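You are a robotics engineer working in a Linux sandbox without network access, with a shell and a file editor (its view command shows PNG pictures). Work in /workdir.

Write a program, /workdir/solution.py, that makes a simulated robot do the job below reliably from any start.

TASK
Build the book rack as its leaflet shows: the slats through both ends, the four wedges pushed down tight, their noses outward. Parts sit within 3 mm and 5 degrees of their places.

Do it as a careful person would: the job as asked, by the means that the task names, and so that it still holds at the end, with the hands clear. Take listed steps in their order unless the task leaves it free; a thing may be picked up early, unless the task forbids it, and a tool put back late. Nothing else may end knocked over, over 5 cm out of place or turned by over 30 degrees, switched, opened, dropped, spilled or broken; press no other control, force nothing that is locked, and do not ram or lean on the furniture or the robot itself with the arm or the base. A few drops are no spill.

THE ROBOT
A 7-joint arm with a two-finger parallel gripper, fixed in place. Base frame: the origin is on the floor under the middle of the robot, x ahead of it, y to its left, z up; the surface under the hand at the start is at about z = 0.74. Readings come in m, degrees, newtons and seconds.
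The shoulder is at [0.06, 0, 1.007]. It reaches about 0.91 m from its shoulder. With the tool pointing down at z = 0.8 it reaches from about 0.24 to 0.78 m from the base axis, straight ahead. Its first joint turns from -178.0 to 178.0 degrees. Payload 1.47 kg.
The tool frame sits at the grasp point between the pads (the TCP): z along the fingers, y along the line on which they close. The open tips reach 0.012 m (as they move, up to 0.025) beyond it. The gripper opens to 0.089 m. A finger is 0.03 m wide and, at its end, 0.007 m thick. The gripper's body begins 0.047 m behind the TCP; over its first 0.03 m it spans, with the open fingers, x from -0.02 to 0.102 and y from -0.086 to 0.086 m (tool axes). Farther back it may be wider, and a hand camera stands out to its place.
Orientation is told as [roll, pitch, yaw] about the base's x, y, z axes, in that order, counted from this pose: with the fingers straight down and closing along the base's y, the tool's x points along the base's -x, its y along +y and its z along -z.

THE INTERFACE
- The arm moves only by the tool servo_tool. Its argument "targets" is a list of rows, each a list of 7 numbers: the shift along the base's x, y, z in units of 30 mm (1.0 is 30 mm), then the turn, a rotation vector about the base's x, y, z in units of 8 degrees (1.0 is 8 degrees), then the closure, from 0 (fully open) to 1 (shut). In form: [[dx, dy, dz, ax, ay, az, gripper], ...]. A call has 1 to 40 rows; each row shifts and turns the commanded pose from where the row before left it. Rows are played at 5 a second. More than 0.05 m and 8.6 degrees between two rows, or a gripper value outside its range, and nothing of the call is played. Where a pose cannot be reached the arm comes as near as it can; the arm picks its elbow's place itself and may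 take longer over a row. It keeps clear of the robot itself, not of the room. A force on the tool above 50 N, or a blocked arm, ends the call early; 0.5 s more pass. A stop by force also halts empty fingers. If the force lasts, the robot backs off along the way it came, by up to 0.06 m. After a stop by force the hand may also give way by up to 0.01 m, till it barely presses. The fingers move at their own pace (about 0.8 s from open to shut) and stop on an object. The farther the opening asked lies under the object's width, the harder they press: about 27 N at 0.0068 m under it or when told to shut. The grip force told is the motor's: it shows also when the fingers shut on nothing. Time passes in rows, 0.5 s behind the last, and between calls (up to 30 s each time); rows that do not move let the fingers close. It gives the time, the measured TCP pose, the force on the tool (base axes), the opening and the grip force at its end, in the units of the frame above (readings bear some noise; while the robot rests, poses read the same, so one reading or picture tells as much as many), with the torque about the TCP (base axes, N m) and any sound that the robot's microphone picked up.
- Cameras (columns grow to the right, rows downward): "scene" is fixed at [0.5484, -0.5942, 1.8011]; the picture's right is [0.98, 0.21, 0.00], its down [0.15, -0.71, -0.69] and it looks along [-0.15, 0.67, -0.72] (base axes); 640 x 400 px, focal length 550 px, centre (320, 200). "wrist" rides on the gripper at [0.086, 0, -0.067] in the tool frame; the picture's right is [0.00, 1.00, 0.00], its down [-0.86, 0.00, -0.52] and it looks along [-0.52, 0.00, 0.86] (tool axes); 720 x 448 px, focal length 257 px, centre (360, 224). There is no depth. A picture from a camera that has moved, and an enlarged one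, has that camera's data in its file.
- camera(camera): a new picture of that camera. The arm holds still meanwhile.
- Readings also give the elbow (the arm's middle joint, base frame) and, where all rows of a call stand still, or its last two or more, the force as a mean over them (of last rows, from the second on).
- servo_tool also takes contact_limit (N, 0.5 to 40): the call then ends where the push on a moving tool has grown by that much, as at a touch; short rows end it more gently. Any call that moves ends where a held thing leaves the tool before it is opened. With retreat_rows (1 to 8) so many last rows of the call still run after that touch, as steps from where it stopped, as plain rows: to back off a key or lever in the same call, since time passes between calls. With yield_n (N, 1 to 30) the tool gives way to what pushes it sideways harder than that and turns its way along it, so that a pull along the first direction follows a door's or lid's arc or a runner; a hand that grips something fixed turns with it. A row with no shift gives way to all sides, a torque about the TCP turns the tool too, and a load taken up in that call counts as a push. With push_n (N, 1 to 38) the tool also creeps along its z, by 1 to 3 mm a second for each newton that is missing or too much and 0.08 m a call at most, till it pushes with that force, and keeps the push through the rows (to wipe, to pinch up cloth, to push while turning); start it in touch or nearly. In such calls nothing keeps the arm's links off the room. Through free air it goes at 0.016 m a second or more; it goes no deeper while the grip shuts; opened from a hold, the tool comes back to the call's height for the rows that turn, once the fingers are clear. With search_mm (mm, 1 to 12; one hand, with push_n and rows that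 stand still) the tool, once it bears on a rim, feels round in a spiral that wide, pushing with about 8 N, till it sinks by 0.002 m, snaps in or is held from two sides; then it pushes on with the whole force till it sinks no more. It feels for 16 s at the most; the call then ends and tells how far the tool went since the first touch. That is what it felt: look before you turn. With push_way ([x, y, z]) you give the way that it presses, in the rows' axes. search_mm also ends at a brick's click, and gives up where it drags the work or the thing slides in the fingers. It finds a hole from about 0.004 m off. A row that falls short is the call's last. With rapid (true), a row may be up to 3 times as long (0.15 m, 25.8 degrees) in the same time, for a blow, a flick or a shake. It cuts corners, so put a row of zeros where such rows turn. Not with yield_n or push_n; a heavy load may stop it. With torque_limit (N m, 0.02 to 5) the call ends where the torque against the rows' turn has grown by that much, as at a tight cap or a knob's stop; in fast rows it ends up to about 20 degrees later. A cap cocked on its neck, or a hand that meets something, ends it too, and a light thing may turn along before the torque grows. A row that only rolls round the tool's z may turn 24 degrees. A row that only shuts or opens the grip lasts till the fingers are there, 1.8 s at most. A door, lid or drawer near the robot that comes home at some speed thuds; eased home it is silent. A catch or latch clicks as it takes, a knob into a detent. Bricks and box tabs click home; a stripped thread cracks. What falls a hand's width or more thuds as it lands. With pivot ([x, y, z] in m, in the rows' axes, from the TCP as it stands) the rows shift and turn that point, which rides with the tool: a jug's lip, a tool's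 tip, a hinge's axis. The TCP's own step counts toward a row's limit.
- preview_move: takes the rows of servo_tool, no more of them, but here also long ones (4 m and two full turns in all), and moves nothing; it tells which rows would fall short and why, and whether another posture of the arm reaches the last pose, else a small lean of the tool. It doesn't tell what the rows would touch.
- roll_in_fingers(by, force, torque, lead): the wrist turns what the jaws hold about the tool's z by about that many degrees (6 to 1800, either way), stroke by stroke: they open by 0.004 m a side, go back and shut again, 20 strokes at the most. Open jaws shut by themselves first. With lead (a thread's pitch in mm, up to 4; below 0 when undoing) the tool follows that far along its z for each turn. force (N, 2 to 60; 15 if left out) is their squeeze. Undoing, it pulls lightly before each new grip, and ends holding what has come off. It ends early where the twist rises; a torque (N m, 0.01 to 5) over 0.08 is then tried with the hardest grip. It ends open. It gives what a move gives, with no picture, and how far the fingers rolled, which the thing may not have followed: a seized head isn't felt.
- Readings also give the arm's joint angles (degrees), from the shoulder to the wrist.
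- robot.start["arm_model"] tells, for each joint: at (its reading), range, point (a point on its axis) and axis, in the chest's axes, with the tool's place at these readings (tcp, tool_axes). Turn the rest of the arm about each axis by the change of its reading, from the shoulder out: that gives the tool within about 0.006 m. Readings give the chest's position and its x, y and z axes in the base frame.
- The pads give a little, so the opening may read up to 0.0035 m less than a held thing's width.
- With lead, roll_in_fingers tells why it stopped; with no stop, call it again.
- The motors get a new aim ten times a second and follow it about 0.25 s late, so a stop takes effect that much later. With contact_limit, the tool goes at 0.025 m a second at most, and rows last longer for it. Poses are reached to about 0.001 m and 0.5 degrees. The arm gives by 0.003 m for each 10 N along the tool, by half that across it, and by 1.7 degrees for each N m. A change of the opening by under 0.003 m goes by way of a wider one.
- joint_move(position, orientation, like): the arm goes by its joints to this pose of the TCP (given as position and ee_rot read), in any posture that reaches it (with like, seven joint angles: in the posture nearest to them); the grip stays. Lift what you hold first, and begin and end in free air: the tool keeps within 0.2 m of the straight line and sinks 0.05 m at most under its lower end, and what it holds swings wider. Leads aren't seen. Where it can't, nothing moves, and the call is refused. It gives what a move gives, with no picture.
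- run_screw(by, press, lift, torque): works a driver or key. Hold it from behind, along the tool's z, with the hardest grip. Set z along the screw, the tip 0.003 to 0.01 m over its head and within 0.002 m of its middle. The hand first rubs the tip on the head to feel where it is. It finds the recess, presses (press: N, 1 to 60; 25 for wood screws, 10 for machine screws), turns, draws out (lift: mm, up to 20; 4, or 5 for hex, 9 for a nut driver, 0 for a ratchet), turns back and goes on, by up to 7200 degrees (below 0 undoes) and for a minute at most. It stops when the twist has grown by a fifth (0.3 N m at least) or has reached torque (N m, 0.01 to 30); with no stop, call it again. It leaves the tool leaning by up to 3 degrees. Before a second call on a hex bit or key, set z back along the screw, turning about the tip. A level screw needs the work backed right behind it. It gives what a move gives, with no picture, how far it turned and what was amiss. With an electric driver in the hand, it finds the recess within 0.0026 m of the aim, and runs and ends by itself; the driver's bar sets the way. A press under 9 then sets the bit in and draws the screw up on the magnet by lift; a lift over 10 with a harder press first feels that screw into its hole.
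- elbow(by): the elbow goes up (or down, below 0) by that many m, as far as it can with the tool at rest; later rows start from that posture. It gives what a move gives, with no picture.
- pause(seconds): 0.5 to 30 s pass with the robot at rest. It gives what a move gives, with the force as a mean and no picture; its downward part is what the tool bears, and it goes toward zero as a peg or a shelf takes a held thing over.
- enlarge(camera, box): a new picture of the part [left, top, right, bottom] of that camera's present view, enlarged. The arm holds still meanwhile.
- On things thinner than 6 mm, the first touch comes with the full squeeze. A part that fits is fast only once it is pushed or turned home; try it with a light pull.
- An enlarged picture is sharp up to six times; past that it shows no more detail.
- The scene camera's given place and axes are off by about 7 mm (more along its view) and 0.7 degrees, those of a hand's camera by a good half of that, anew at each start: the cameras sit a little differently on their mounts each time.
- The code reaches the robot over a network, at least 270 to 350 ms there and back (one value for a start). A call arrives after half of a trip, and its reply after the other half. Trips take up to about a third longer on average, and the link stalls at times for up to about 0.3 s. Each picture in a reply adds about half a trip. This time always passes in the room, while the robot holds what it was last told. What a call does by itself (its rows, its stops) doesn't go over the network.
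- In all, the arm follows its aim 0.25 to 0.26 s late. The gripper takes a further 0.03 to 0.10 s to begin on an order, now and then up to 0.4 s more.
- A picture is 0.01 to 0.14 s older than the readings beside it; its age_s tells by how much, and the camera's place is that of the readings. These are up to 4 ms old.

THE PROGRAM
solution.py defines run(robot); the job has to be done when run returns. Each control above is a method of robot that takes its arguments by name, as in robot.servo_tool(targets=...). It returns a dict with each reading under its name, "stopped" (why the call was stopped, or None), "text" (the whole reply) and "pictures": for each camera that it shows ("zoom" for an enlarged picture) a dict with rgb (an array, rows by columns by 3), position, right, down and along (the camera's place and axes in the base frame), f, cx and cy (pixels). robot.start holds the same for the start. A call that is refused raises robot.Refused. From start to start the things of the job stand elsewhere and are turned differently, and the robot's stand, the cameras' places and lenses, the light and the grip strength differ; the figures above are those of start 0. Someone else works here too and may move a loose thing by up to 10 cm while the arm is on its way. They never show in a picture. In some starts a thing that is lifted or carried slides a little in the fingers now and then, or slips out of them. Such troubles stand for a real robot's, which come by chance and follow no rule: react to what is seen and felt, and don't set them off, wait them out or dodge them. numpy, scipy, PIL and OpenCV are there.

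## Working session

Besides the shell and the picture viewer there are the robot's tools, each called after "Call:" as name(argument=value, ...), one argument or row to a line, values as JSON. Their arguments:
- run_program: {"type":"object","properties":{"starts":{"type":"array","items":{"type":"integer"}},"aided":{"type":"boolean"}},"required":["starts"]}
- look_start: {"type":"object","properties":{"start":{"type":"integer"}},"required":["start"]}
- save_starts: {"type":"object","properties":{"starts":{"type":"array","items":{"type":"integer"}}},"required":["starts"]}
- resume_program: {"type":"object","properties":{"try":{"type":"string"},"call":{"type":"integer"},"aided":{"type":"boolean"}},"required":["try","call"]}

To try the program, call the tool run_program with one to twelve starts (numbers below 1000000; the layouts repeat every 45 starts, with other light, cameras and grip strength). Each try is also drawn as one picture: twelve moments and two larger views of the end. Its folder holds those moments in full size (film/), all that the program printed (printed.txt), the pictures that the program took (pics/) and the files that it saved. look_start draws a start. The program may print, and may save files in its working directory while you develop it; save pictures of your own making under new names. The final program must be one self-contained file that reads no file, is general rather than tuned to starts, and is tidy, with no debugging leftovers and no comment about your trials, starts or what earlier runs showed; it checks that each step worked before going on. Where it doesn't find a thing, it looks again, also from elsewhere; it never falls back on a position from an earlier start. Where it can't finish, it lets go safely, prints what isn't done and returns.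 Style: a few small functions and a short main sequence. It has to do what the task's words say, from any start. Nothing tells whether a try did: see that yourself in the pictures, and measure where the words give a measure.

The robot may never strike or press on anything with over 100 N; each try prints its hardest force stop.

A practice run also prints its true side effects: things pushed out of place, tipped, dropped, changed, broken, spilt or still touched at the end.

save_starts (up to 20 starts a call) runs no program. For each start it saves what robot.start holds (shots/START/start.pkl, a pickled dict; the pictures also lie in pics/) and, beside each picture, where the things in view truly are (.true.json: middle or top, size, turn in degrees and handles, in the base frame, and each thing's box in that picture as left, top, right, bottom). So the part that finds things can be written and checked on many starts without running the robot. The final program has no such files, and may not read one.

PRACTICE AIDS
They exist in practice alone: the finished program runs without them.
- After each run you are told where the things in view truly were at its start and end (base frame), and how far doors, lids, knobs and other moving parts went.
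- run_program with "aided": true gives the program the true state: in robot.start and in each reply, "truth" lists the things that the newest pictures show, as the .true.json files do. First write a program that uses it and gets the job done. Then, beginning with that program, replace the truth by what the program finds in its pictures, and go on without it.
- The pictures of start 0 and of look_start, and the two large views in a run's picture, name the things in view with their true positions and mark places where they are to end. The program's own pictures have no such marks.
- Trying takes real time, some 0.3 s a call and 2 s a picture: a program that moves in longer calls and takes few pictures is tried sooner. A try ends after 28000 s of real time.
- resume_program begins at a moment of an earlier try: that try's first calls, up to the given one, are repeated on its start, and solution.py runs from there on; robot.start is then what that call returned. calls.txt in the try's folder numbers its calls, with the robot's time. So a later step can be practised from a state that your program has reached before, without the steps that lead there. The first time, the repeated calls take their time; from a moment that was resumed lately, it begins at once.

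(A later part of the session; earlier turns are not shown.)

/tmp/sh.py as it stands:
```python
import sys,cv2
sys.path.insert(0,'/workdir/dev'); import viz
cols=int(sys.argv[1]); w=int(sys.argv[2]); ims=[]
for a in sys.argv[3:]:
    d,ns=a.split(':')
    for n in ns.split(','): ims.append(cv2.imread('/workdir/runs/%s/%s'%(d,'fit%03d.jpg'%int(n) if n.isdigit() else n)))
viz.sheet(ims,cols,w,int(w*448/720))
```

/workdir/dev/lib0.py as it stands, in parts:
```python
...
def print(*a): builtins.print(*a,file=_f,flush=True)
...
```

View /tmp/m.png

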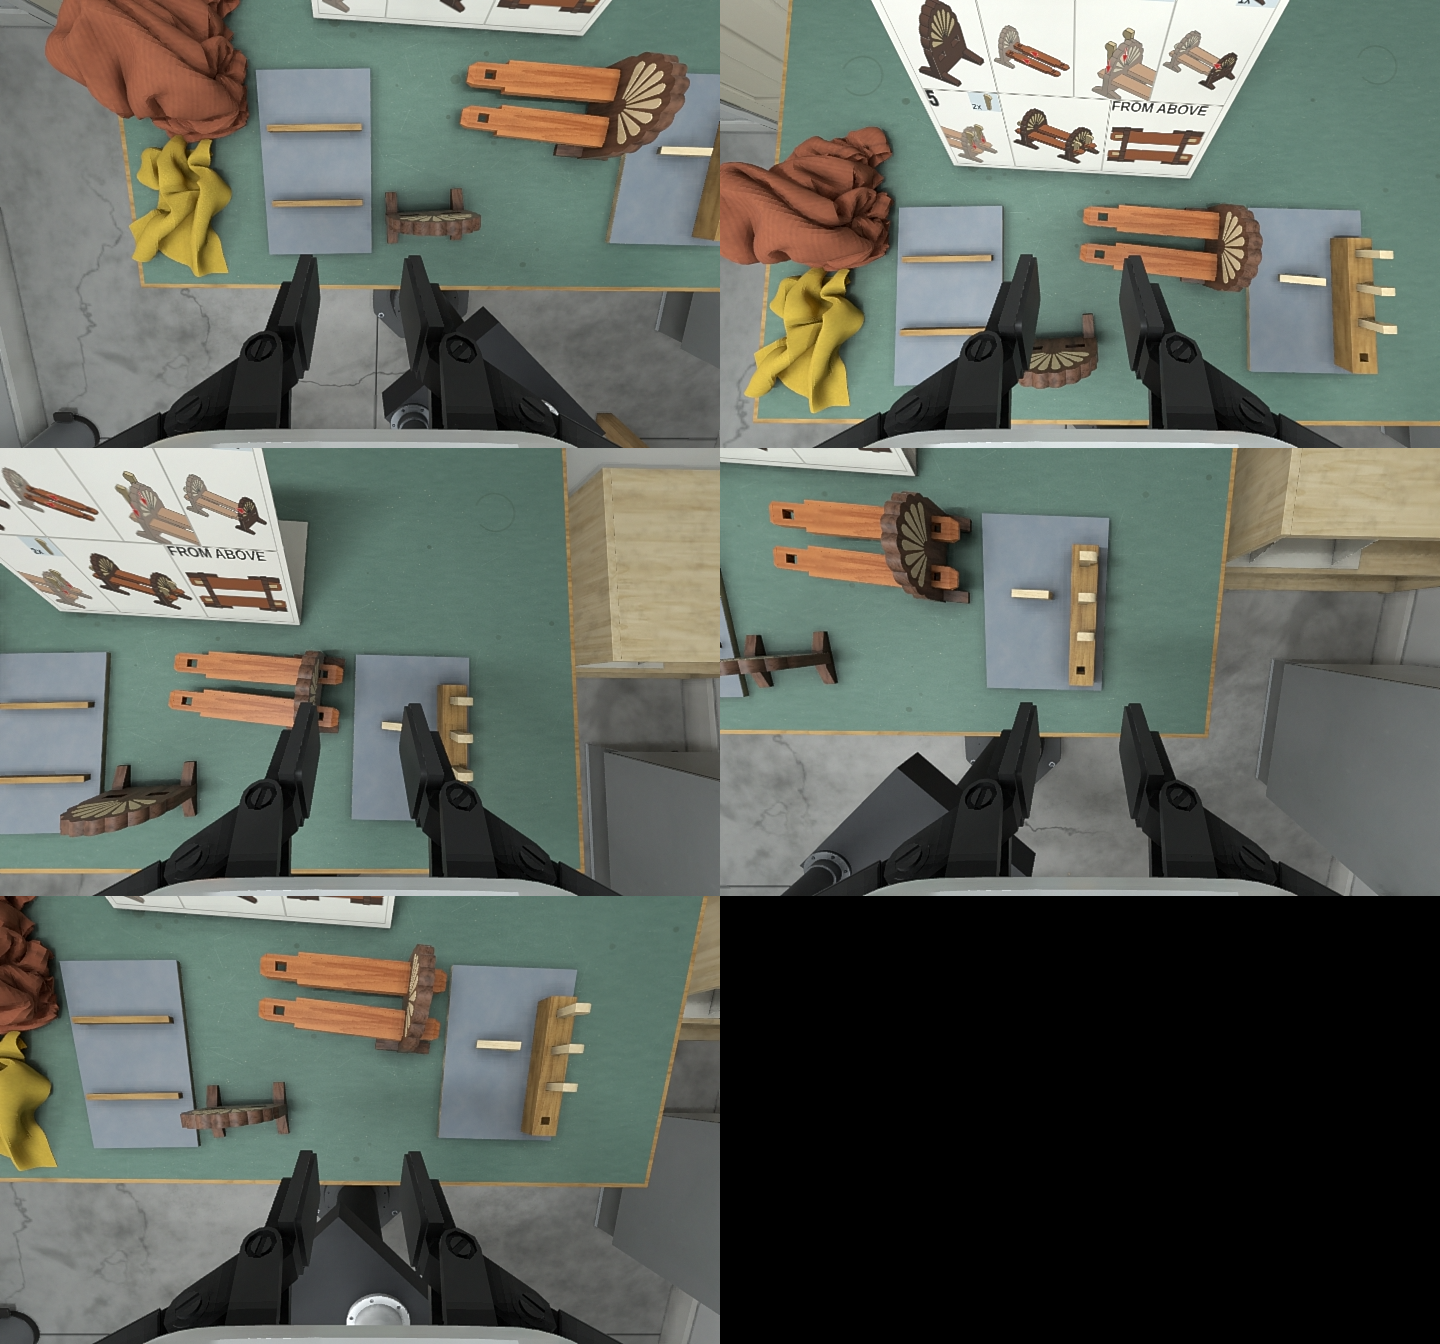

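```bash
cd /workdir/runs; ls 036_start15/*.pkl | tr '\n' ' '; sed -n '/fit_slat 1/,$p' 036_start15/log.txt | cut -c1-220 | head -70
```

```text
036_start15/state0.pkl 036_start15/state121.pkl 036_start15/state173.pkl 036_start15/state188.pkl 036_start15/state203.pkl 036_start15/state23.pkl 036_start15/state53.pkl 036_start15/state97.pkl 036_start15/survey110.pkl 036_start15/survey13.pkl 036_start15/survey134.pkl 036_start15/survey186.pkl 036_start15/survey201.pkl 036_start15/survey216.pkl 036_start15/survey36.pkl 036_start15/survey66.pkl > fit_slat 1 c110
 > pick a slat [ 235.4 539.3 754. -0.8 2.2 -100.9] c110
   route z 1090..1090..917 goal [ 232.7 523.8 872.6 -100.9 2.2 -0.8] turn 34 bend 0
   fit 36 a slat 0.67 off [-1.3 0.2 1.4 -0. 0.7 0. ] pose [ 235.8 540.5 755.5 -0.9 3. -100.9]
   held: width 0.0426 grip 7.8 [ 15. 0. 19.2 180. 0. 180. ]
 > carry [285.4 433.2 846.7 0.1 -7.9 -96.8] c117
   route z 800..868..868 goal [283.9 421. 867.8 -96.8 -7.9 0.1] turn 4 bend 0
   c119 t255 servo 10 {} at [232.7 525. 799.8] [-0.6, 3.3, -101.1] F [0.1, 0.1, -0.2]  w 0.04 stopped in row 1: the held thing left the tool 
PRINT the second slat: it slipped out of the fingers
> let_go it slipped out of the fingers c119
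> look_around 1 c121
   survey end 0.42 end 0.44 end 0.44 end 0.43 end 0.41 end 0.16 end 0.13 end 0.16 end 0.42 end 0.41 end 0.15 end 0.28 end 0.16 end 0.17 end 0.11 holder 0.42 holder 0.31 holder 0.32 holder 0.26 holder 0.30 holder 0.13 sla
   ends [327.1 253.2 741.8 0.3 0. 82.6] [491.3 103.8 751.8 0.1 -0.4 -6.9] slats [238. 538.5 753.6 1.4 -2.1 74.3] wedges 4
> fit_slat 1 c134
 > pick a slat [ 238. 538.5 753.6 -1.4 2.1 -105.7] c134
   route z 1090..1090..917 goal [ 234.2 523.3 872.2 -105.7 2.1 -1.4] turn 29 bend 0
   fit 37 a slat 0.67 off [-1.1 -0.5 1.3 -0.2 0.7 0. ] pose [ 237.8 539.7 754.9 -1.5 2.8 -105.7]
   held: width 0.0426 grip 4.6 [ 15. 0. 19.2 180. 0. 180. ]
 > carry [287.5 433.4 846.3 -0.3 -8. -97.3] c141
   route z 799..867..867 goal [286. 421.3 867.5 -97.3 -8. -0.3] turn 8 bend 0
   fit 38 a slat 0.62 off [-0.1 -0.1 -0.7 -0. -0.5 0.1] pose [287.1 432.1 845.9 -0.3 -8.6 -97.3]
   fit 39 an end 0.72 off [ 1.2 0.6 -0. -0. 0. 0.2] pose [326.6 254.4 741.8 0.3 0. 82.8]
   fit 40 a slat 0.63 off [ 0. 0.1 0.1 -0. -0.1 0.1] pose [313.8 420.7 787. -0.2 -0.2 -97.1]
 > push_slat 1 0.06 c150
   fit 41 a slat 0.62 off [-0.2 0.1 -0.2 -0. -0.1 0.1] pose [307.3 375. 786.4 -0.2 -0.2 -96.5]
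   bare 0.0
   fit 42 a slat 0.61 off [-0.1 -0.1 -0.1 -0. 0. -0.1] pose [306.2 361.6 786.4 -0.2 -0.2 -96.6]
   bare 0.0
   fit 43 a slat 0.59 off [-0. -0. -0.1 0. 0.1 0.1] pose [304.3 343.7 786.5 -0.2 -0.1 -96.4]
   bare 42.8
   fit 44 a slat 0.59 off [-0.2 0.1 -0.2 0. 0.4 -0. ] pose [299. 329.9 786.6 -0.1 0.3 -94.3]
   bare 0.0
   fit 45 a slat 0.57 off [-0.2 -0. -0.2 -0. -0.5 0.1] pose [298. 315.9 785.9 -0.1 -0.3 -94.2]
   bare 0.0
   route z 916..942..942 goal [326.3 255.1 941.6 -94.2 10. 0. ] turn 0 bend 0
   fit 46 an end 0.14 off [-0.4 -6.6 -0. 0. -0. 1.4] pose [330.7 224.3 741.7 0.1 0.1 87.2]
PRINT the second slat: an end is not where it was
> let_go an end is not where it was c171
> look_around 2 c173
   survey end 0.16 end 0.48 end 0.16 end 0.42 end 0.17 end 0.14 end 0.18 end 0.20 end 0.13 holder 0.39 holder 0.30 holder 0.30 holder 0.30 holder 0.12 holder 0.25 slat 0.59 board 0.52 | t375
   ends [322.3 188.9 742.5 0.1 -0.1 92.9] [491.3 103.6 751.5 -0. -0.3 -7. ] slats [299.9 314.8 776. -0.5 4.7 85.1] wedges 4
> fit_slat 1 c186
 > pick a slat [299.9 314.8 776. 0.5 -4.7 -94.9] c186
PRINT the second slat: the hand cannot get at a slat
> let_go the hand cannot get at a slat c186
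> look_around 3 c188
   survey end 0.39 end 0.45 end 0.39 end 0.21 end 0.16 end 0.21 end 0.16 end 0.39 end 0.39 holder 0.43 holder 0.32 holder 0.32 holder 0.11 holder 0.31 holder 0.14 slat 0.58 board 0.51 | t411
   ends [321.8 188.9 741.9 0.4 -0.2 93. ] [491.1 103.9 751.4 0. -0.3 -6.9] slats [299.8 314.8 775.8 -0.1 4.7 85.2] wedges 4
> fit_slat 1 c201
 > pick a slat [299.8 314.8 775.8 0.1 -4.7 -94.8] c201
PRINT the second slat: the hand cannot get at a slat
> let_go the hand cannot get at a slat c201
> look_around 4 c203
   survey end 0.41 end 0.44 end 0.44 end 0.31 end 0.17 end 0.16 end 0.14 end 0.41 end 0.41 end 0.41 end 0.22 end 0.13 end 0.22 end 0.14 end 0.18 holder 0.42 holder 0.31 holder 0.33 holder 0.30 holder 0.17 holder 0.11 sla
   ends [321.3 189. 741.7 1. -0.5 92.6] [491.1 103.9 751.6 0.1 -0.5 -6.9] slats [299.8 314.7 776.3 0.1 4.7 85.1] wedges 4
> fit_slat 1 c216
 > pick a slat [299.8 314.7 776.3 -0.1 -4.7 -94.9] c216
PRINT the second slat: the hand cannot get at a slat
> let_go the hand cannot get at a slat c216
PRINT Not done: the second slat, the first wedge, the second wedge, the second end, the third wedge, the fourth wedge, tightening the wedges
```

```bash
cd /workdir/runs; sed -n '1,/fit_slat 1/p' 036_start15/log.txt | cut -c1-220; rm -f /tmp/m.png; python3 /tmp/sh.py 3 640 036_start15:39,40,41,42,43,44
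```

```text
> look_around 0 c0
   c3 t7 joint 0 {} at [ 98.5 523.4 1090.1] [0.2, 21.9, -134.7] F [-0.7, 0.5, 1.3]  w 0.0397  [77.1, -3.6, 14.4, 106.4, -16.8, 62.8, 52.1]
   survey end 0.41 end 0.40 end 0.38 end 0.13 end 0.15 end 0.16 end 0.38 end 0.37 end 0.37 end 0.16 end 0.14 end 0.13 holder 0.37 holder 0.23 holder 0.25 holder 0.18 holder 0.12 holder 0.12 slat 0.53 slat 0.57 board 0.40
   ends [490.8 102.3 744.6 -0.6 0.3 172.7] [417. 311.2 736.4 -0.4 0.3 157.3] slats [237.9 541.2 747.7 1.7 -2.5 78.6] [ 82.8 603.2 761.8 -0. -0.2 44.9] wedges 4
> calibrate c13
   route z 1090..1090..1014 goal [ 449.7 225.2 1013.8 -248.9 -10.  0. ] turn -114 bend 0
   route z 1014..1014..928 goal [ 410.1 327.7 928.4 -248.9 20.  0. ] turn -0 bend 0
   route z 928..987..987 goal [ 464.1 352.6 987.2 -138.9 -0.  0. ] turn 110 bend 0
   route z 987..987..926 goal [442.2 296.6 926.4 -28.9 25. -0. ] turn 110 bend 0
   route z 926..1005..1005 goal [ 319.7 364.3 1005. -28.9 -15.  0. ] turn 0 bend 0
   fit 1 an end 0.61 off [ 5.1 -1. -0.2 1.1 -0.3 0.3] pose [412.7 314.1 736.2 0.6 0.1 157.6]
   fit 2 an end 0.56 off [ 3.5 0.3 0.1 0.7 -0.3 -0. ] pose [413.7 312.3 736.5 0.3 -0. 157.3]
   fit 3 an end 0.59 off [ 2.1 1.4 -0.3 0.1 0.1 -0. ] pose [414.5 310.7 736.1 -0.3 0.4 157.3]
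   fit 4 an end 0.47 off [ 2.8 -1.6 0.3 0.2 -0.7 -0. ] pose [415.1 313.8 736.7 -0.3 -0.3 157.3]
   fit 5 an end 0.47 off [ 2.8 -1.6 0.3 0.2 -0.7 -0. ] pose [415.1 313.8 736.7 -0.3 -0.3 157.3]
   fit 6 an end 0.47 off [ 2.8 -1.6 0.4 0.1 -0.7 -0. ] pose [415. 313.8 736.8 -0.3 -0.3 157.3]
   fit 7 an end 0.66 off [ 0.2 -1.5 0.1 0.1 -1. 0.1] pose [417.3 312.6 736.5 -0.3 -0.6 157.4]
   fit 8 an end 0.61 off [ 0.1 -0. -0.3 0.2 0.1 0.2] pose [414.7 312.7 740.7 0.2 -0. 157.9]
   fit 9 an end 0.56 off [ 0.1 0.1 0.2 0.1 -0.1 -0. ] pose [414.6 312.6 741.2 0.1 -0.2 157.7]
   fit 10 an end 0.59 off [-0.1 0.1 -0.2 -0. 0.1 -0. ] pose [414.8 312.5 740.9 -0.1 0. 157.7]
   fit 11 an end 0.47 off [-0.1 -0.2 0.4 -0.2 0.1 -0. ] pose [414.9 312.8 741.5 -0.2 -0. 157.7]
   fit 12 an end 0.47 off [-0.1 -0.2 0.4 -0.1 0.1 -0. ] pose [414.9 312.8 741.5 -0.2 -0. 157.7]
   fit 13 an end 0.47 off [-0.1 -0.2 0.5 -0.2 0. -0. ] pose [414.9 312.8 741.5 -0.2 -0. 157.7]
   fit 14 an end 0.66 off [ 0. 0.2 -0.4 0. -0.2 -0. ] pose [414.7 312.5 740.6 -0. -0.3 157.7]
   fit 15 an end 0.60 off [-0. 0. -0.1 0.2 0. 0.1] pose [414.8 312.7 740.9 0.1 -0. 157.8]
   fit 16 an end 0.56 off [ 0.1 0.1 0.1 0. -0.1 -0. ] pose [414.6 312.6 741.1 -0. -0.1 157.7]
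   fit 17 an end 0.59 off [-0.1 0.1 -0.1 -0. 0.1 -0. ] pose [414.8 312.6 741. -0.1 0. 157.7]
   fit 18 an end 0.47 off [-0.1 -0.2 0.2 -0. 0. -0. ] pose [414.9 312.8 741.2 -0.1 -0. 157.7]
   fit 19 an end 0.66 off [ 0.1 0.1 -0.2 -0. -0.1 -0.1] pose [414.7 312.6 740.8 -0.1 -0.2 157.7]
   lens [-1.1 -0.82 -4.77 -0.33 0.04 -0.47]
> look_around 0 c23
   survey end 0.44 end 0.46 end 0.44 end 0.44 end 0.46 holder 0.42 holder 0.32 holder 0.33 holder 0.25 holder 0.12 holder 0.31 slat 0.58 slat 0.63 board 0.49 | t82
   ends [491.4 103.4 751.3 0. 0.5 173.2] [415.6 311.8 741.8 -0.1 -0.1 -22.3] slats [235.6 539.6 753.8 1.7 -2.2 79. ] [ 78.6 601.2 765.3 0.2 -0.1 45.1] wedges 4
> stand_first_end c36
 > pick an end [415.6 311.8 741.8 -0.1 -0.1 -22.3] c36
   route z 1090..1090..917 goal [ 415.5 312. 899.8 -112.3 -0.1 0.1] turn 23 bend 40
   fit 20 an end 0.55 off [ 1.1 -0.5 -0.9 -0. -0.1 0.1] pose [414.8 312.7 740.9 0.1 -0. 157.8]
   held: width 0.0178 grip 27.8 [ 0. -0. 83. 180. 0. -90.]
 > put [328. 256. 740. 0. 0. 84.] c44
  > carry [328. 256. 740. 0. 0. 84.] c44
   route z 839..839..839 goal [ 328. 256. 823. -186. -0. 0.] turn -74 bend 0
   fit 21 an end 0.49 off [ 0.4 -0.5 0.4 -0.2 -0.3 0.1] pose [328.1 256.4 755.4 0. 0.2 84.1]
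   fit 22 an end 0.48 off [ 0.4 -0.6 0.6 -0.1 -0.3 0.1] pose [328.1 256.4 755.6 0.1 0.1 84.1]
   fit 23 an end 0.49 off [ 0.4 -0.6 0.6 -0.1 -0.3 0.1] pose [328.2 256.4 755.6 0.1 0.1 84.1]
   c49 t113 servo 4 {'cont': 3} at [328.3 256.4 823.9] [0.5, -0.2, 174.0] F [0.3, 0.4, -2.2]  w 0.0178 stopped in row 4: TOUCH 
   fit 24 an end 0.55 off [ 0.7 0.4 -0.7 -0. -0.2 0.1] pose [328.1 256.8 740.7 0. 0. 84.1]
> look_around 0 c53
   survey end 0.43 end 0.45 end 0.45 end 0.42 end 0.16 end 0.14 end 0.15 end 0.42 end 0.45 end 0.44 end 0.44 end 0.18 end 0.15 end 0.21 end 0.11 holder 0.41 holder 0.32 holder 0.31 holder 0.26 holder 0.31 holder 0.12 sla
   ends [328.4 255.3 742.1 -0. 0.4 83.8] [491. 103.9 751.7 -0. -0.4 -6.9] slats [235.3 539.3 754.1 1.1 -2.3 79.1] [ 78.6 600.9 765.8 0.2 -0.1 45.1] wedges 4
> fit_slat -1 c66
 > stand_first_end c66
 > pick a slat [ 78.6 600.9 765.8 -0.2 0.1 -134.9] c66
   route z 1090..1090..916 goal [ 68. 590.2 885. -134.9 0.1 -0.2] turn 0 bend 0
   fit 25 a slat 0.68 off [-1.6 -0.3 2.3 0.1 -0. 0.2] pose [ 79.6 602.2 768.1 -0.2 0.1 -134.7]
   held: width 0.0421 grip 5.1 [ 15. 0. 19.2 180. 0. 180. ]
 > carry [410. 422.1 845.9 0. -8.4 -96.3] c73
   route z 803..867..867 goal [408.7 410.1 867. -96.3 -8.4 0. ] turn 38 bend 98
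   fit 26 a slat 0.65 off [-1.1 -0.2 1.2 -0.1 -0.1 0.1] pose [410.1 422.1 846.4 -0.1 -8.4 -96.4]
   fit 27 an end 0.64 off [ 1.1 0.2 -0. -0. 0. 0.7] pose [328.4 256.3 742. -0. 0.4 84.4]
   fit 28 a slat 0.63 off [-0.1 0.1 0.5 0. -0.3 0.1] pose [377.5 415.5 785.8 -0.2 -0.5 -95.8]
 > push_slat -1 0.06 c82
   fit 29 a slat 0.58 off [-0. 0. -0.4 0. -0.7 0.1] pose [374.1 369.6 784.6 -0.1 -1. -96.5]
   bare 28.3
   fit 30 a slat 0.55 off [-0. -0. 0.4 0. -0.5 -0. ] pose [372.1 356.3 785.8 -0.1 -1.5 -96.5]
   bare 13.0
   fit 31 a slat 0.49 off [-0. -0.1 -0. 0. 0.1 -0.1] pose [369.8 338.7 786. -0.1 -1.4 -96.6]
   fit 32 a slat 0.49 off [-0.1 -0.1 -0.5 0. 0.6 -0.1] pose [369.8 338.8 785.5 -0.1 -0.9 -96.6]
   fit 33 a slat 0.49 off [-0.1 -0.1 -0.5 0. 0.6 -0.1] pose [369.8 338.8 785.5 -0.1 -0.9 -96.6]
   bare -3.0
   route z 916..942..942 goal [330.4 282.9 941.8 -96.7 10. 0. ] turn -0 bend 0
   fit 34 an end 0.65 off [ 0.9 0.1 -0.1 -0. 0.1 -0.2] pose [326.9 254. 741.9 -0.1 0.3 83.2]
   fit 35 a slat 0.70 off [-0.1 -0.1 -1.1 0. -0.6 -0.1] pose [370.1 338.8 785.4 -0.1 -1.9 -96.8]
> look_around 0 c97
   survey end 0.38 end 0.44 end 0.44 end 0.28 end 0.15 end 0.17 end 0.37 end 0.19 end 0.38 end 0.37 end 0.15 end 0.28 end 0.36 end 0.16 end 0.13 holder 0.42 holder 0.32 holder 0.32 holder 0.25 holder 0.12 holder 0.30 sla
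   ends [327.6 253.5 742.2 -0.1 -0.1 83.2] [491.1 104.1 751.8 0.1 -0.4 -6.8] slats [235.4 539.3 754. 0.8 -2.2 79.1] wedges 4
> fit_slat 1 c110
```

View /tmp/m.png

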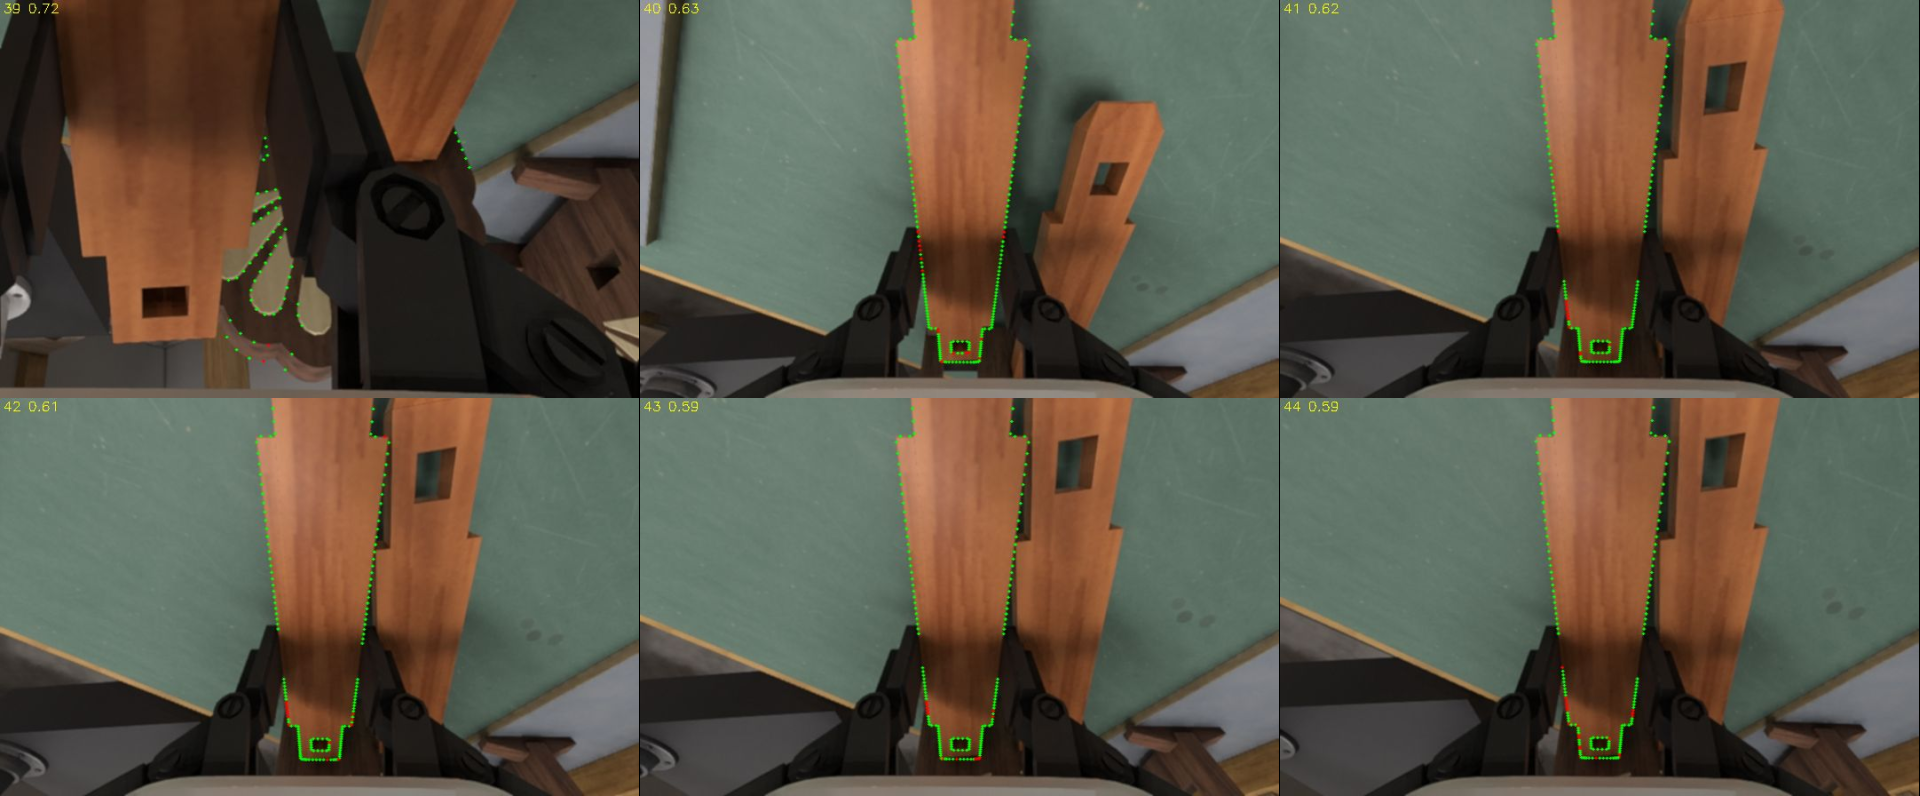

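```bash
cd /workdir/runs; cat > /tmp/ins.py <<'E'
import sys,re,glob
import numpy as np
for d in sorted(glob.glob('/workdir/runs/%s_start*'%sys.argv[1]),key=lambda s:int(s.split('start')[1])):
    L=open(d+'/log.txt').read().split('\n')
    for i,l in enumerate(L):
        if '> push_slat' in l:
            P=lambda l:[float(x) for x in l.split('pose [')[1].rstrip(']').split()]
            end=[x for x in L[:i] if 'an end' in x and ' fit ' in x][-1]
            sl=[x for x in L[:i] if 'a slat' in x and ' fit ' in x][-1]
            out=[];k=i+1
            while 'route' not in L[k] and 'PRINT' not in L[k]:
                if 'bare' in L[k]: out.append('%s(z%.1f p%.1f)'%(L[k].split()[1],P(last)[2],P(last)[4]))
                elif ' fit ' in L[k]: last=L[k]
                k+=1
            aft=L[k+1]
            e=P(end); a=P(aft) if 'pose' in aft else e
            print(d.split('_')[-1],l.split()[2],'endz %.1f r%.1f p%.1f sc%s'%(e[2],e[3],e[4],end.split()[4]),*out,'| moved %.1f turn %.1f'%(np.hypot(a[0]-e[0],a[1]-e[1]),a[5]-e[5]))
E
python3 /tmp/ins.py 036; for d in 036_start*; do echo $d $(grep -h "lens" $d/log.txt) $(grep -h "an end" $d/log.txt | grep " fit " | awk '{print $(NF-3)}' | sed -n '19,24p'); done
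```

```text
start0 -1 endz 741.2 r0.1 p0.1 sc0.76 28.5(z785.5 p-0.4) 14.8(z785.7 p-0.2) 0.0(z785.9 p-0.3) | moved 4.0 turn -1.3
start0 1 endz 741.2 r0.0 p0.2 sc0.84 29.8(z785.0 p-0.5) 18.8(z785.9 p-0.2) 2.5(z785.2 p-0.4) | moved 6.1 turn 2.4
start2 -1 endz 740.3 r0.1 p-0.1 sc0.74 32.0(z785.9 p0.2) 22.0(z786.2 p0.4) 12.8(z786.2 p0.4) 2.5(z786.0 p0.4) | moved 13.1 turn -2.6
start2 1 endz 740.5 r0.2 p-0.0 sc0.78 38.8(z786.4 p0.4) 34.5(z786.6 p0.5) 28.8(z786.7 p0.5) 16.5(z786.8 p0.8) 2.3(z786.4 p0.6) | moved 25.9 turn 8.4
start5 -1 endz 741.0 r0.1 p0.1 sc0.78 0.0(z785.0 p-0.4) 25.3(z785.3 p-0.3) 16.8(z783.8 p-1.2) -1.0(z786.2 p0.1) | moved 15.9 turn -3.1
start5 1 endz 740.7 r0.3 p-0.0 sc0.72 27.8(z786.6 p0.3) 20.0(z786.6 p0.2) 19.8(z786.8 p0.3) -0.2(z786.2 p0.2) | moved 17.7 turn 3.5
start7 -1 endz 740.7 r0.0 p0.1 sc0.81 29.5(z784.8 p-0.5) 16.3(z784.2 p-0.8) 4.3(z784.1 p-1.2) 1.8(z784.6 p-0.6) | moved 10.4 turn -3.9
start7 1 endz 741.1 r-0.0 p0.2 sc0.82 32.3(z783.6 p-1.0) 17.8(z783.9 p-1.1) 18.3(z783.7 p-1.2) 18.0(z783.6 p-1.2) 7.5(z784.7 p-0.7) | moved 52.4 turn 6.4
start7 1 endz 741.1 r-0.0 p0.3 sc0.79 1.5(z785.0 p-0.3) | moved 2.6 turn 1.4
start8 -1 endz 741.6 r-0.1 p0.3 sc0.65 28.3(z784.6 p-0.9) 12.8(z785.3 p-1.5) -1.5(z785.7 p-1.2) | moved 2.1 turn -0.8
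start8 1 endz 741.6 r-0.1 p0.3 sc0.76 27.5(z785.3 p-0.8) 16.5(z784.7 p-1.1) -0.2(z785.1 p-1.4) | moved 4.9 turn 2.6
start9 -1 endz 740.5 r0.2 p-0.0 sc0.72 35.0(z785.5 p0.1) 24.0(z786.2 p0.2) 11.0(z785.3 p-0.0) 0.8(z785.5 p-0.0) | moved 9.7 turn -3.5
start9 1 endz 740.7 r-0.0 p0.0 sc0.79 30.3(z785.8 p0.2) 17.3(z785.9 p0.3) 1.3(z786.2 p0.4) | moved 4.7 turn 2.3
start14 -1 endz 741.4 r0.1 p0.1 sc0.75 28.3(z786.6 p-0.1) 16.0(z785.6 p-0.3) 0.3(z786.1 p-0.2) | moved 3.3 turn -1.1
start14 1 endz 741.3 r0.1 p0.1 sc0.81 28.3(z785.2 p-0.7) 15.0(z785.6 p-0.4) 0.8(z785.3 p-0.9) | moved 2.8 turn 1.4
start15 -1 endz 742.0 r-0.0 p0.4 sc0.64 28.3(z784.6 p-1.0) 13.0(z785.8 p-1.5) -3.0(z785.5 p-0.9) | moved 2.7 turn -1.2
start15 1 endz 741.8 r0.3 p0.0 sc0.72 0.0(z786.4 p-0.2) 0.0(z786.4 p-0.2) 42.8(z786.5 p-0.1) 0.0(z786.6 p0.3) 0.0(z785.9 p-0.3) | moved 30.4 turn 4.4
start16 -1 endz 741.2 r-0.0 p0.2 sc0.75 31.0(z785.9 p-0.1) 19.8(z785.3 p-0.2) 0.8(z785.4 p-0.3) | moved 8.1 turn -2.1
start16 1 endz 741.1 r0.0 p0.2 sc0.81 30.8(z784.4 p-0.8) 21.0(z783.6 p-1.4) 19.5(z783.9 p-1.1) 1.3(z784.7 p-0.9) | moved 17.4 turn 3.0
start17 -1 endz 740.6 r0.1 p0.1 sc0.73 29.3(z785.1 p-0.4) 17.8(z785.6 p-0.1) -0.5(z785.4 p0.0) | moved 4.9 turn -1.2
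start17 1 endz 740.8 r0.0 p0.0 sc0.79 34.3(z785.4 p-0.0) 21.5(z785.5 p0.1) 9.0(z785.6 p0.1) -0.2(z785.2 p-0.2) | moved 7.8 turn 4.4
start18 -1 endz 741.7 r0.0 p0.0 sc0.75 28.3(z786.1 p-0.1) 14.8(z786.2 p-0.1) -0.7(z786.0 p-0.1) | moved 2.8 turn -1.1
start18 1 endz 741.6 r0.1 p0.1 sc0.83 28.3(z785.5 p-0.4) 16.0(z785.4 p-0.4) -0.7(z785.7 p-0.5) | moved 2.7 turn 1.1
start19 -1 endz 741.0 r-0.0 p-0.0 sc0.74 33.0(z785.8 p-0.1) 23.8(z786.2 p0.1) 22.5(z786.6 p0.2) 9.8(z786.5 p0.4) 1.3(z787.1 p0.6) | moved 22.9 turn -4.5
start19 1 endz 741.2 r-0.0 p0.0 sc0.82 29.0(z785.3 p-0.2) 18.0(z785.2 p-0.4) 1.5(z785.1 p-0.5) | moved 4.6 turn 1.7
036_start0 lens [ 2.69 -0.12 -10.78 0.17 -0.57 -0.09] 0.2 741.2 741.2 741.2 741.2 741.
036_start14 lens [ 0.17 -0.5 5.45 -0.52 -0.06 0.33] 0.1 741.5 741.3 741.4 741.3 741.3
036_start15 lens [-1.1 -0.82 -4.77 -0.33 0.04 -0.47] 740.8 740.9 755.4 755.6 755.6 740.7
036_start16 lens [ 2.04 0.02 -3.52 -0.19 0.01 -0.44] 741.2 741.3 741.1 741.2 741. 741.
036_start17 lens [-1.04 0.26 1.02 0.29 -0.3 0.12] 740.6 740.6 740.8 740.7 740.5 740.7
036_start18 lens [ 2.05 -1.1 -0.41 0.46 -0.02 -0.35] 741.7 -0. 741.6 741.6 741.6 741.6
036_start19 lens [ 1.65 0.75 -0.03 0.02 0.39 0.01] 741. 741. 741.2 741.2 741.1 741.1
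036_start2 lens [-0.85 -2.7 4.92 0.13 -0.06 -0.21] 740.3 740.4 0.2 740.4 740.3 740.4
036_start5 lens [ 5.72 0.09 -13.64 0.27 0.22 0.16] 741.4 741. 741. 740.7 740.8 740.8
036_start7 lens [ 2.02 2.32 -3.09 0.3 -0.23 -0.19] 740.7 740.8 -0. 741.1 740.8 740.8
036_start8 lens [-1.29 0.6 0.29 0.11 -0.17 0.32] 741.6 741.6 741.6 741.7 741.7 741.7
036_start9 lens [-1.75 0.14 -2.34 -0.23 0.59 -0.51] 4.6 -1.3 0.2 756.6 740.5 740.5
```

```bash
cd /workdir/runs; cat > /tmp/ins.py <<'E'
import sys,re,glob
import numpy as np
for d in sorted(glob.glob('/workdir/runs/%s_start*'%sys.argv[1]),key=lambda s:int(s.split('start')[1])):
    L=open(d+'/log.txt').read().split('\n')
    for i,l in enumerate(L):
        if '> push_slat' in l:
            P=lambda l:[float(x) for x in l.split('pose [')[1].rstrip(']').split()]
            end=[x for x in L[:i] if 'an end' in x and ' fit ' in x][-1]
            hi=[k for k,x in enumerate(L[:i]) if 'held: width' in x][-1]
            h=L[hi].split(); pk=P(L[hi-1]) if 'pose' in L[hi-1] else P(L[hi-2])
            sl=P([x for x in L[:i] if 'a slat' in x and ' fit ' in x][-1])
            out=[];k=i+1
            while 'route' not in L[k] and 'PRINT' not in L[k]:
                if 'bare' in L[k]: out.append('%s(r%.1f p%.1f)'%(L[k].split()[1],P(last)[3],P(last)[4]))
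                elif ' fit ' in L[k]: last=L[k]
                k+=1
            aft=L[k+1]
            e=P(end); a=P(aft) if 'pose' in aft else e
            print(d.split('_')[-1],l.split()[2],'w',h[2],'F',h[4],'off',L[hi].split('[')[1].split()[0],'pick z%.1f r%.1f p%.1f'%tuple(pk[2:5]),'| z %.1f r%.1f'%(e[2],e[3]),'pre r%.1f p%.1f'%tuple(sl[3:5]),*out,'| mv %.0f t %.1f'%(np.hypot(a[0]-e[0],a[1]-e[1]),a[5]-e[5]))
E
python3 /tmp/ins.py 036; python3 - <<'E'
import json,glob
for f in sorted(glob.glob('/workdir/shots/15/pics/*.true.json'))[:1]:
    print(open(f).read()[:1500])
E
```

```text
start0 -1 w 0.0419 F 6.0 off 15. pick z767.9 r0.5 p0.1 | z 741.2 r0.1 pre r-0.2 p-0.5 28.5(r-0.2 p-0.4) 14.8(r-0.3 p-0.2) 0.0(r-0.3 p-0.3) | mv 4 t -1.3
start0 1 w 0.0421 F 7.0 off 15. pick z766.9 r1.1 p-0.2 | z 741.2 r0.0 pre r0.0 p-0.7 29.8(r0.0 p-0.5) 18.8(r0.0 p-0.2) 2.5(r0.0 p-0.4) | mv 6 t 2.4
start2 -1 w 0.0423 F 7.4 off 15. pick z766.9 r0.3 p-0.0 | z 740.3 r0.1 pre r-0.1 p0.2 32.0(r-0.2 p0.2) 22.0(r-0.1 p0.4) 12.8(r-0.2 p0.4) 2.5(r-0.2 p0.4) | mv 13 t -2.6
start2 1 w 0.0421 F 8.0 off 15. pick z746.5 r0.1 p0.2 | z 740.5 r0.2 pre r-0.3 p0.2 38.8(r-0.3 p0.4) 34.5(r-0.3 p0.5) 28.8(r-0.2 p0.5) 16.5(r-0.2 p0.8) 2.3(r-0.3 p0.6) | mv 26 t 8.4
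start5 -1 w 0.042 F 3.9 off 15. pick z766.9 r1.0 p-0.3 | z 741.0 r0.1 pre r-0.3 p0.1 0.0(r-0.2 p-0.4) 25.3(r-0.2 p-0.3) 16.8(r-0.2 p-1.2) -1.0(r-0.2 p0.1) | mv 16 t -3.1
start5 1 w 0.042 F 7.6 off 15. pick z765.7 r-1.6 p7.4 | z 740.7 r0.3 pre r-0.3 p0.2 27.8(r-0.2 p0.3) 20.0(r-0.3 p0.2) 19.8(r-0.2 p0.3) -0.2(r-0.2 p0.2) | mv 18 t 3.5
start7 -1 w 0.0418 F 7.0 off 15. pick z767.1 r0.7 p-0.0 | z 740.7 r0.0 pre r-0.4 p-0.4 29.5(r-0.1 p-0.5) 16.3(r-0.1 p-0.8) 4.3(r-0.1 p-1.2) 1.8(r-0.1 p-0.6) | mv 10 t -3.9
start7 1 w 0.0422 F 4.6 off 15. pick z746.4 r0.4 p0.1 | z 741.1 r-0.0 pre r0.1 p-0.7 32.3(r0.1 p-1.0) 17.8(r0.1 p-1.1) 18.3(r0.1 p-1.2) 18.0(r0.1 p-1.2) 7.5(r0.1 p-0.7) | mv 52 t 6.4
start7 1 w 0.0422 F 7.2 off 15. pick z783.5 r-0.4 p-1.0 | z 741.1 r-0.0 pre r-0.4 p-1.0 1.5(r-0.3 p-0.3) | mv 3 t 1.4
start8 -1 w 0.0421 F 3.8 off 15. pick z767.9 r0.1 p0.2 | z 741.6 r-0.1 pre r-0.1 p-0.5 28.3(r-0.0 p-0.9) 12.8(r-0.1 p-1.5) -1.5(r-0.1 p-1.2) | mv 2 t -0.8
start8 1 w 0.0417 F 5.1 off 15. pick z768.4 r0.1 p0.2 | z 741.6 r-0.1 pre r0.2 p-0.4 27.5(r-0.2 p-0.8) 16.5(r-0.2 p-1.1) -0.2(r-0.2 p-1.4) | mv 5 t 2.6
start9 -1 w 0.0418 F 2.6 off 15. pick z767.3 r0.8 p0.1 | z 740.5 r0.2 pre r-0.1 p-0.3 35.0(r-0.4 p0.1) 24.0(r-0.4 p0.2) 11.0(r-0.4 p-0.0) 0.8(r-0.4 p-0.0) | mv 10 t -3.5
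start9 1 w 0.0421 F 4.2 off 15. pick z767.3 r0.4 p0.1 | z 740.7 r-0.0 pre r0.3 p-0.3 30.3(r-0.0 p0.2) 17.3(r-0.0 p0.3) 1.3(r0.0 p0.4) | mv 5 t 2.3
start14 -1 w 0.042 F 4.0 off 15. pick z768.1 r-0.6 p0.0 | z 741.4 r0.1 pre r-0.5 p-0.4 28.3(r-0.3 p-0.1) 16.0(r-0.3 p-0.3) 0.3(r-0.4 p-0.2) | mv 3 t -1.1
start14 1 w 0.0419 F 5.1 off 0.3 pick z747.2 r-0.0 p0.1 | z 741.3 r0.1 pre r0.0 p0.1 28.3(r-0.1 p-0.7) 15.0(r-0.1 p-0.4) 0.8(r-0.1 p-0.9) | mv 3 t 1.4
start15 -1 w 0.0421 F 5.1 off 15. pick z768.1 r-0.2 p0.1 | z 742.0 r-0.0 pre r-0.2 p-0.5 28.3(r-0.1 p-1.0) 13.0(r-0.1 p-1.5) -3.0(r-0.1 p-0.9) | mv 3 t -1.2
start15 1 w 0.0426 F 4.6 off 15. pick z754.9 r-1.5 p2.8 | z 741.8 r0.3 pre r-0.2 p-0.2 0.0(r-0.2 p-0.2) 0.0(r-0.2 p-0.2) 42.8(r-0.2 p-0.1) 0.0(r-0.1 p0.3) 0.0(r-0.1 p-0.3) | mv 30 t 4.4
start16 -1 w 0.0417 F 7.1 off 15. pick z746.5 r0.3 p0.1 | z 741.2 r-0.0 pre r-0.2 p-0.1 31.0(r-0.2 p-0.1) 19.8(r-0.2 p-0.2) 0.8(r-0.2 p-0.3) | mv 8 t -2.1
start16 1 w 0.0422 F 7.7 off 15. pick z767.4 r0.6 p-0.1 | z 741.1 r0.0 pre r0.1 p-0.6 30.8(r0.1 p-0.8) 21.0(r0.1 p-1.4) 19.5(r0.1 p-1.1) 1.3(r0.1 p-0.9) | mv 17 t 3.0
start17 -1 w 0.0421 F 3.1 off 15. pick z766.8 r0.7 p-0.2 | z 740.6 r0.1 pre r-0.3 p0.1 29.3(r-0.3 p-0.4) 17.8(r-0.3 p-0.1) -0.5(r0.1 p0.0) | mv 5 t -1.2
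start17 1 w 0.042 F 4.3 off 15. pick z767.1 r0.9 p-0.0 | z 740.8 r0.0 pre r-0.3 p0.1 34.3(r-0.4 p-0.0) 21.5(r-0.3 p0.1) 9.0(r-0.3 p0.1) -0.2(r-0.3 p-0.2) | mv 8 t 4.4
start18 -1 w 0.0421 F 3.4 off 15. pick z746.8 r0.7 p0.1 | z 741.7 r0.0 pre r-0.3 p0.0 28.3(r-0.2 p-0.1) 14.8(r-0.2 p-0.1) -0.7(r-0.3 p-0.1) | mv 3 t -1.1
start18 1 w 0.042 F 5.2 off 15. pick z767.5 r0.5 p-0.1 | z 741.6 r0.1 pre r-0.2 p-0.0 28.3(r-0.2 p-0.4) 16.0(r-0.1 p-0.4) -0.7(r-0.2 p-0.5) | mv 3 t 1.1
start19 -1 w 0.0423 F 6.8 off 15. pick z746.8 r-0.4 p0.1 | z 741.0 r-0.0 pre r-0.2 p-0.2 33.0(r-0.2 p-0.1) 23.8(r-0.2 p0.1) 22.5(r-0.2 p0.2) 9.8(r-0.1 p0.4) 1.3(r-0.1 p0.6) | mv 23 t -4.5
start19 1 w 0.0421 F 5.6 off 15. pick z767.3 r-0.4 p0.1 | z 741.2 r-0.0 pre r-0.3 p-0.3 29.0(r-0.3 p-0.2) 18.0(r-0.3 p-0.4) 1.5(r-0.3 p-0.5) | mv 5 t 1.7
{"time_s": 0.0, "things": [{"name": "rack end", "centre": [0.415, 0.313, 0.802], "size": [0.09, 0.135, 0.124], "yaw": -22.0, "tilt": 0, "foot_top_z": [0.74, 0.864], "box": [282, 163, 330, 206]}, {"name": "rack end", "centre": [0.49, 0.104, 0.811], "size": [0.09, 0.135, 0.124], "yaw": 173.0, "tilt": 0, "foot_top_z": [0.749, 0.873], "box": [340, 125, 387, 170]}, {"name": "slat", "centre": [0.08, 0.602, 0.767], "size": [0.27, 0.042, 0.012], "yaw": 45.0, "tilt": 0, "foot_top_z": [0.761, 0.773], "box": [179, 297, 280, 360]}, {"name": "slat", "centre": [0.235, 0.54, 0.753], "size": [0.27, 0.042, 0.012], "yaw": -101.0, "tilt": 5, "foot_top_z": [0.739, 0.767], "box": [188, 254, 295, 275]}, {"name": "wedge", "centre": [0.568, 0.037, 0.782], "size": [0.025, 0.012, 0.064], "yaw": -37.0, "tilt": 1, "foot_top_z": [0.75, 0.814], "box": [373, 119, 378, 126]}, {"name": "wedge", "centre": [0.601, 0.081, 0.782], "size": [0.025, 0.012, 0.064], "yaw": -37.0, "tilt": 1, "foot_top_z": [0.75,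 0.814], "box": [356, 115, 362, 127]}, {"name": "wedge", "centre": [0.634, 0.125, 0.782], "size": [0.025, 0.012, 0.064], "yaw": -37.0, "tilt": 1, "foot_top_z": [0.75, 0.814], "box": [340, 111, 345, 124]}, {"name": "wedge", "centre": [0.668, 0.168, 0.782], "size": [0.025, 0.012, 0.064], "yaw": -37.0, "tilt": 1, "foot_top_z": [0.75, 0.814], "box": [324, 107, 329, 120]}, {"name": "wedge board", "centre": [0.575, 0.158, 0.759], "size": [0.2, 0.28, 0.039], "yaw": -37.0, "tilt": 0, "foot_top_z": [0.74, 0.779], "box":
```

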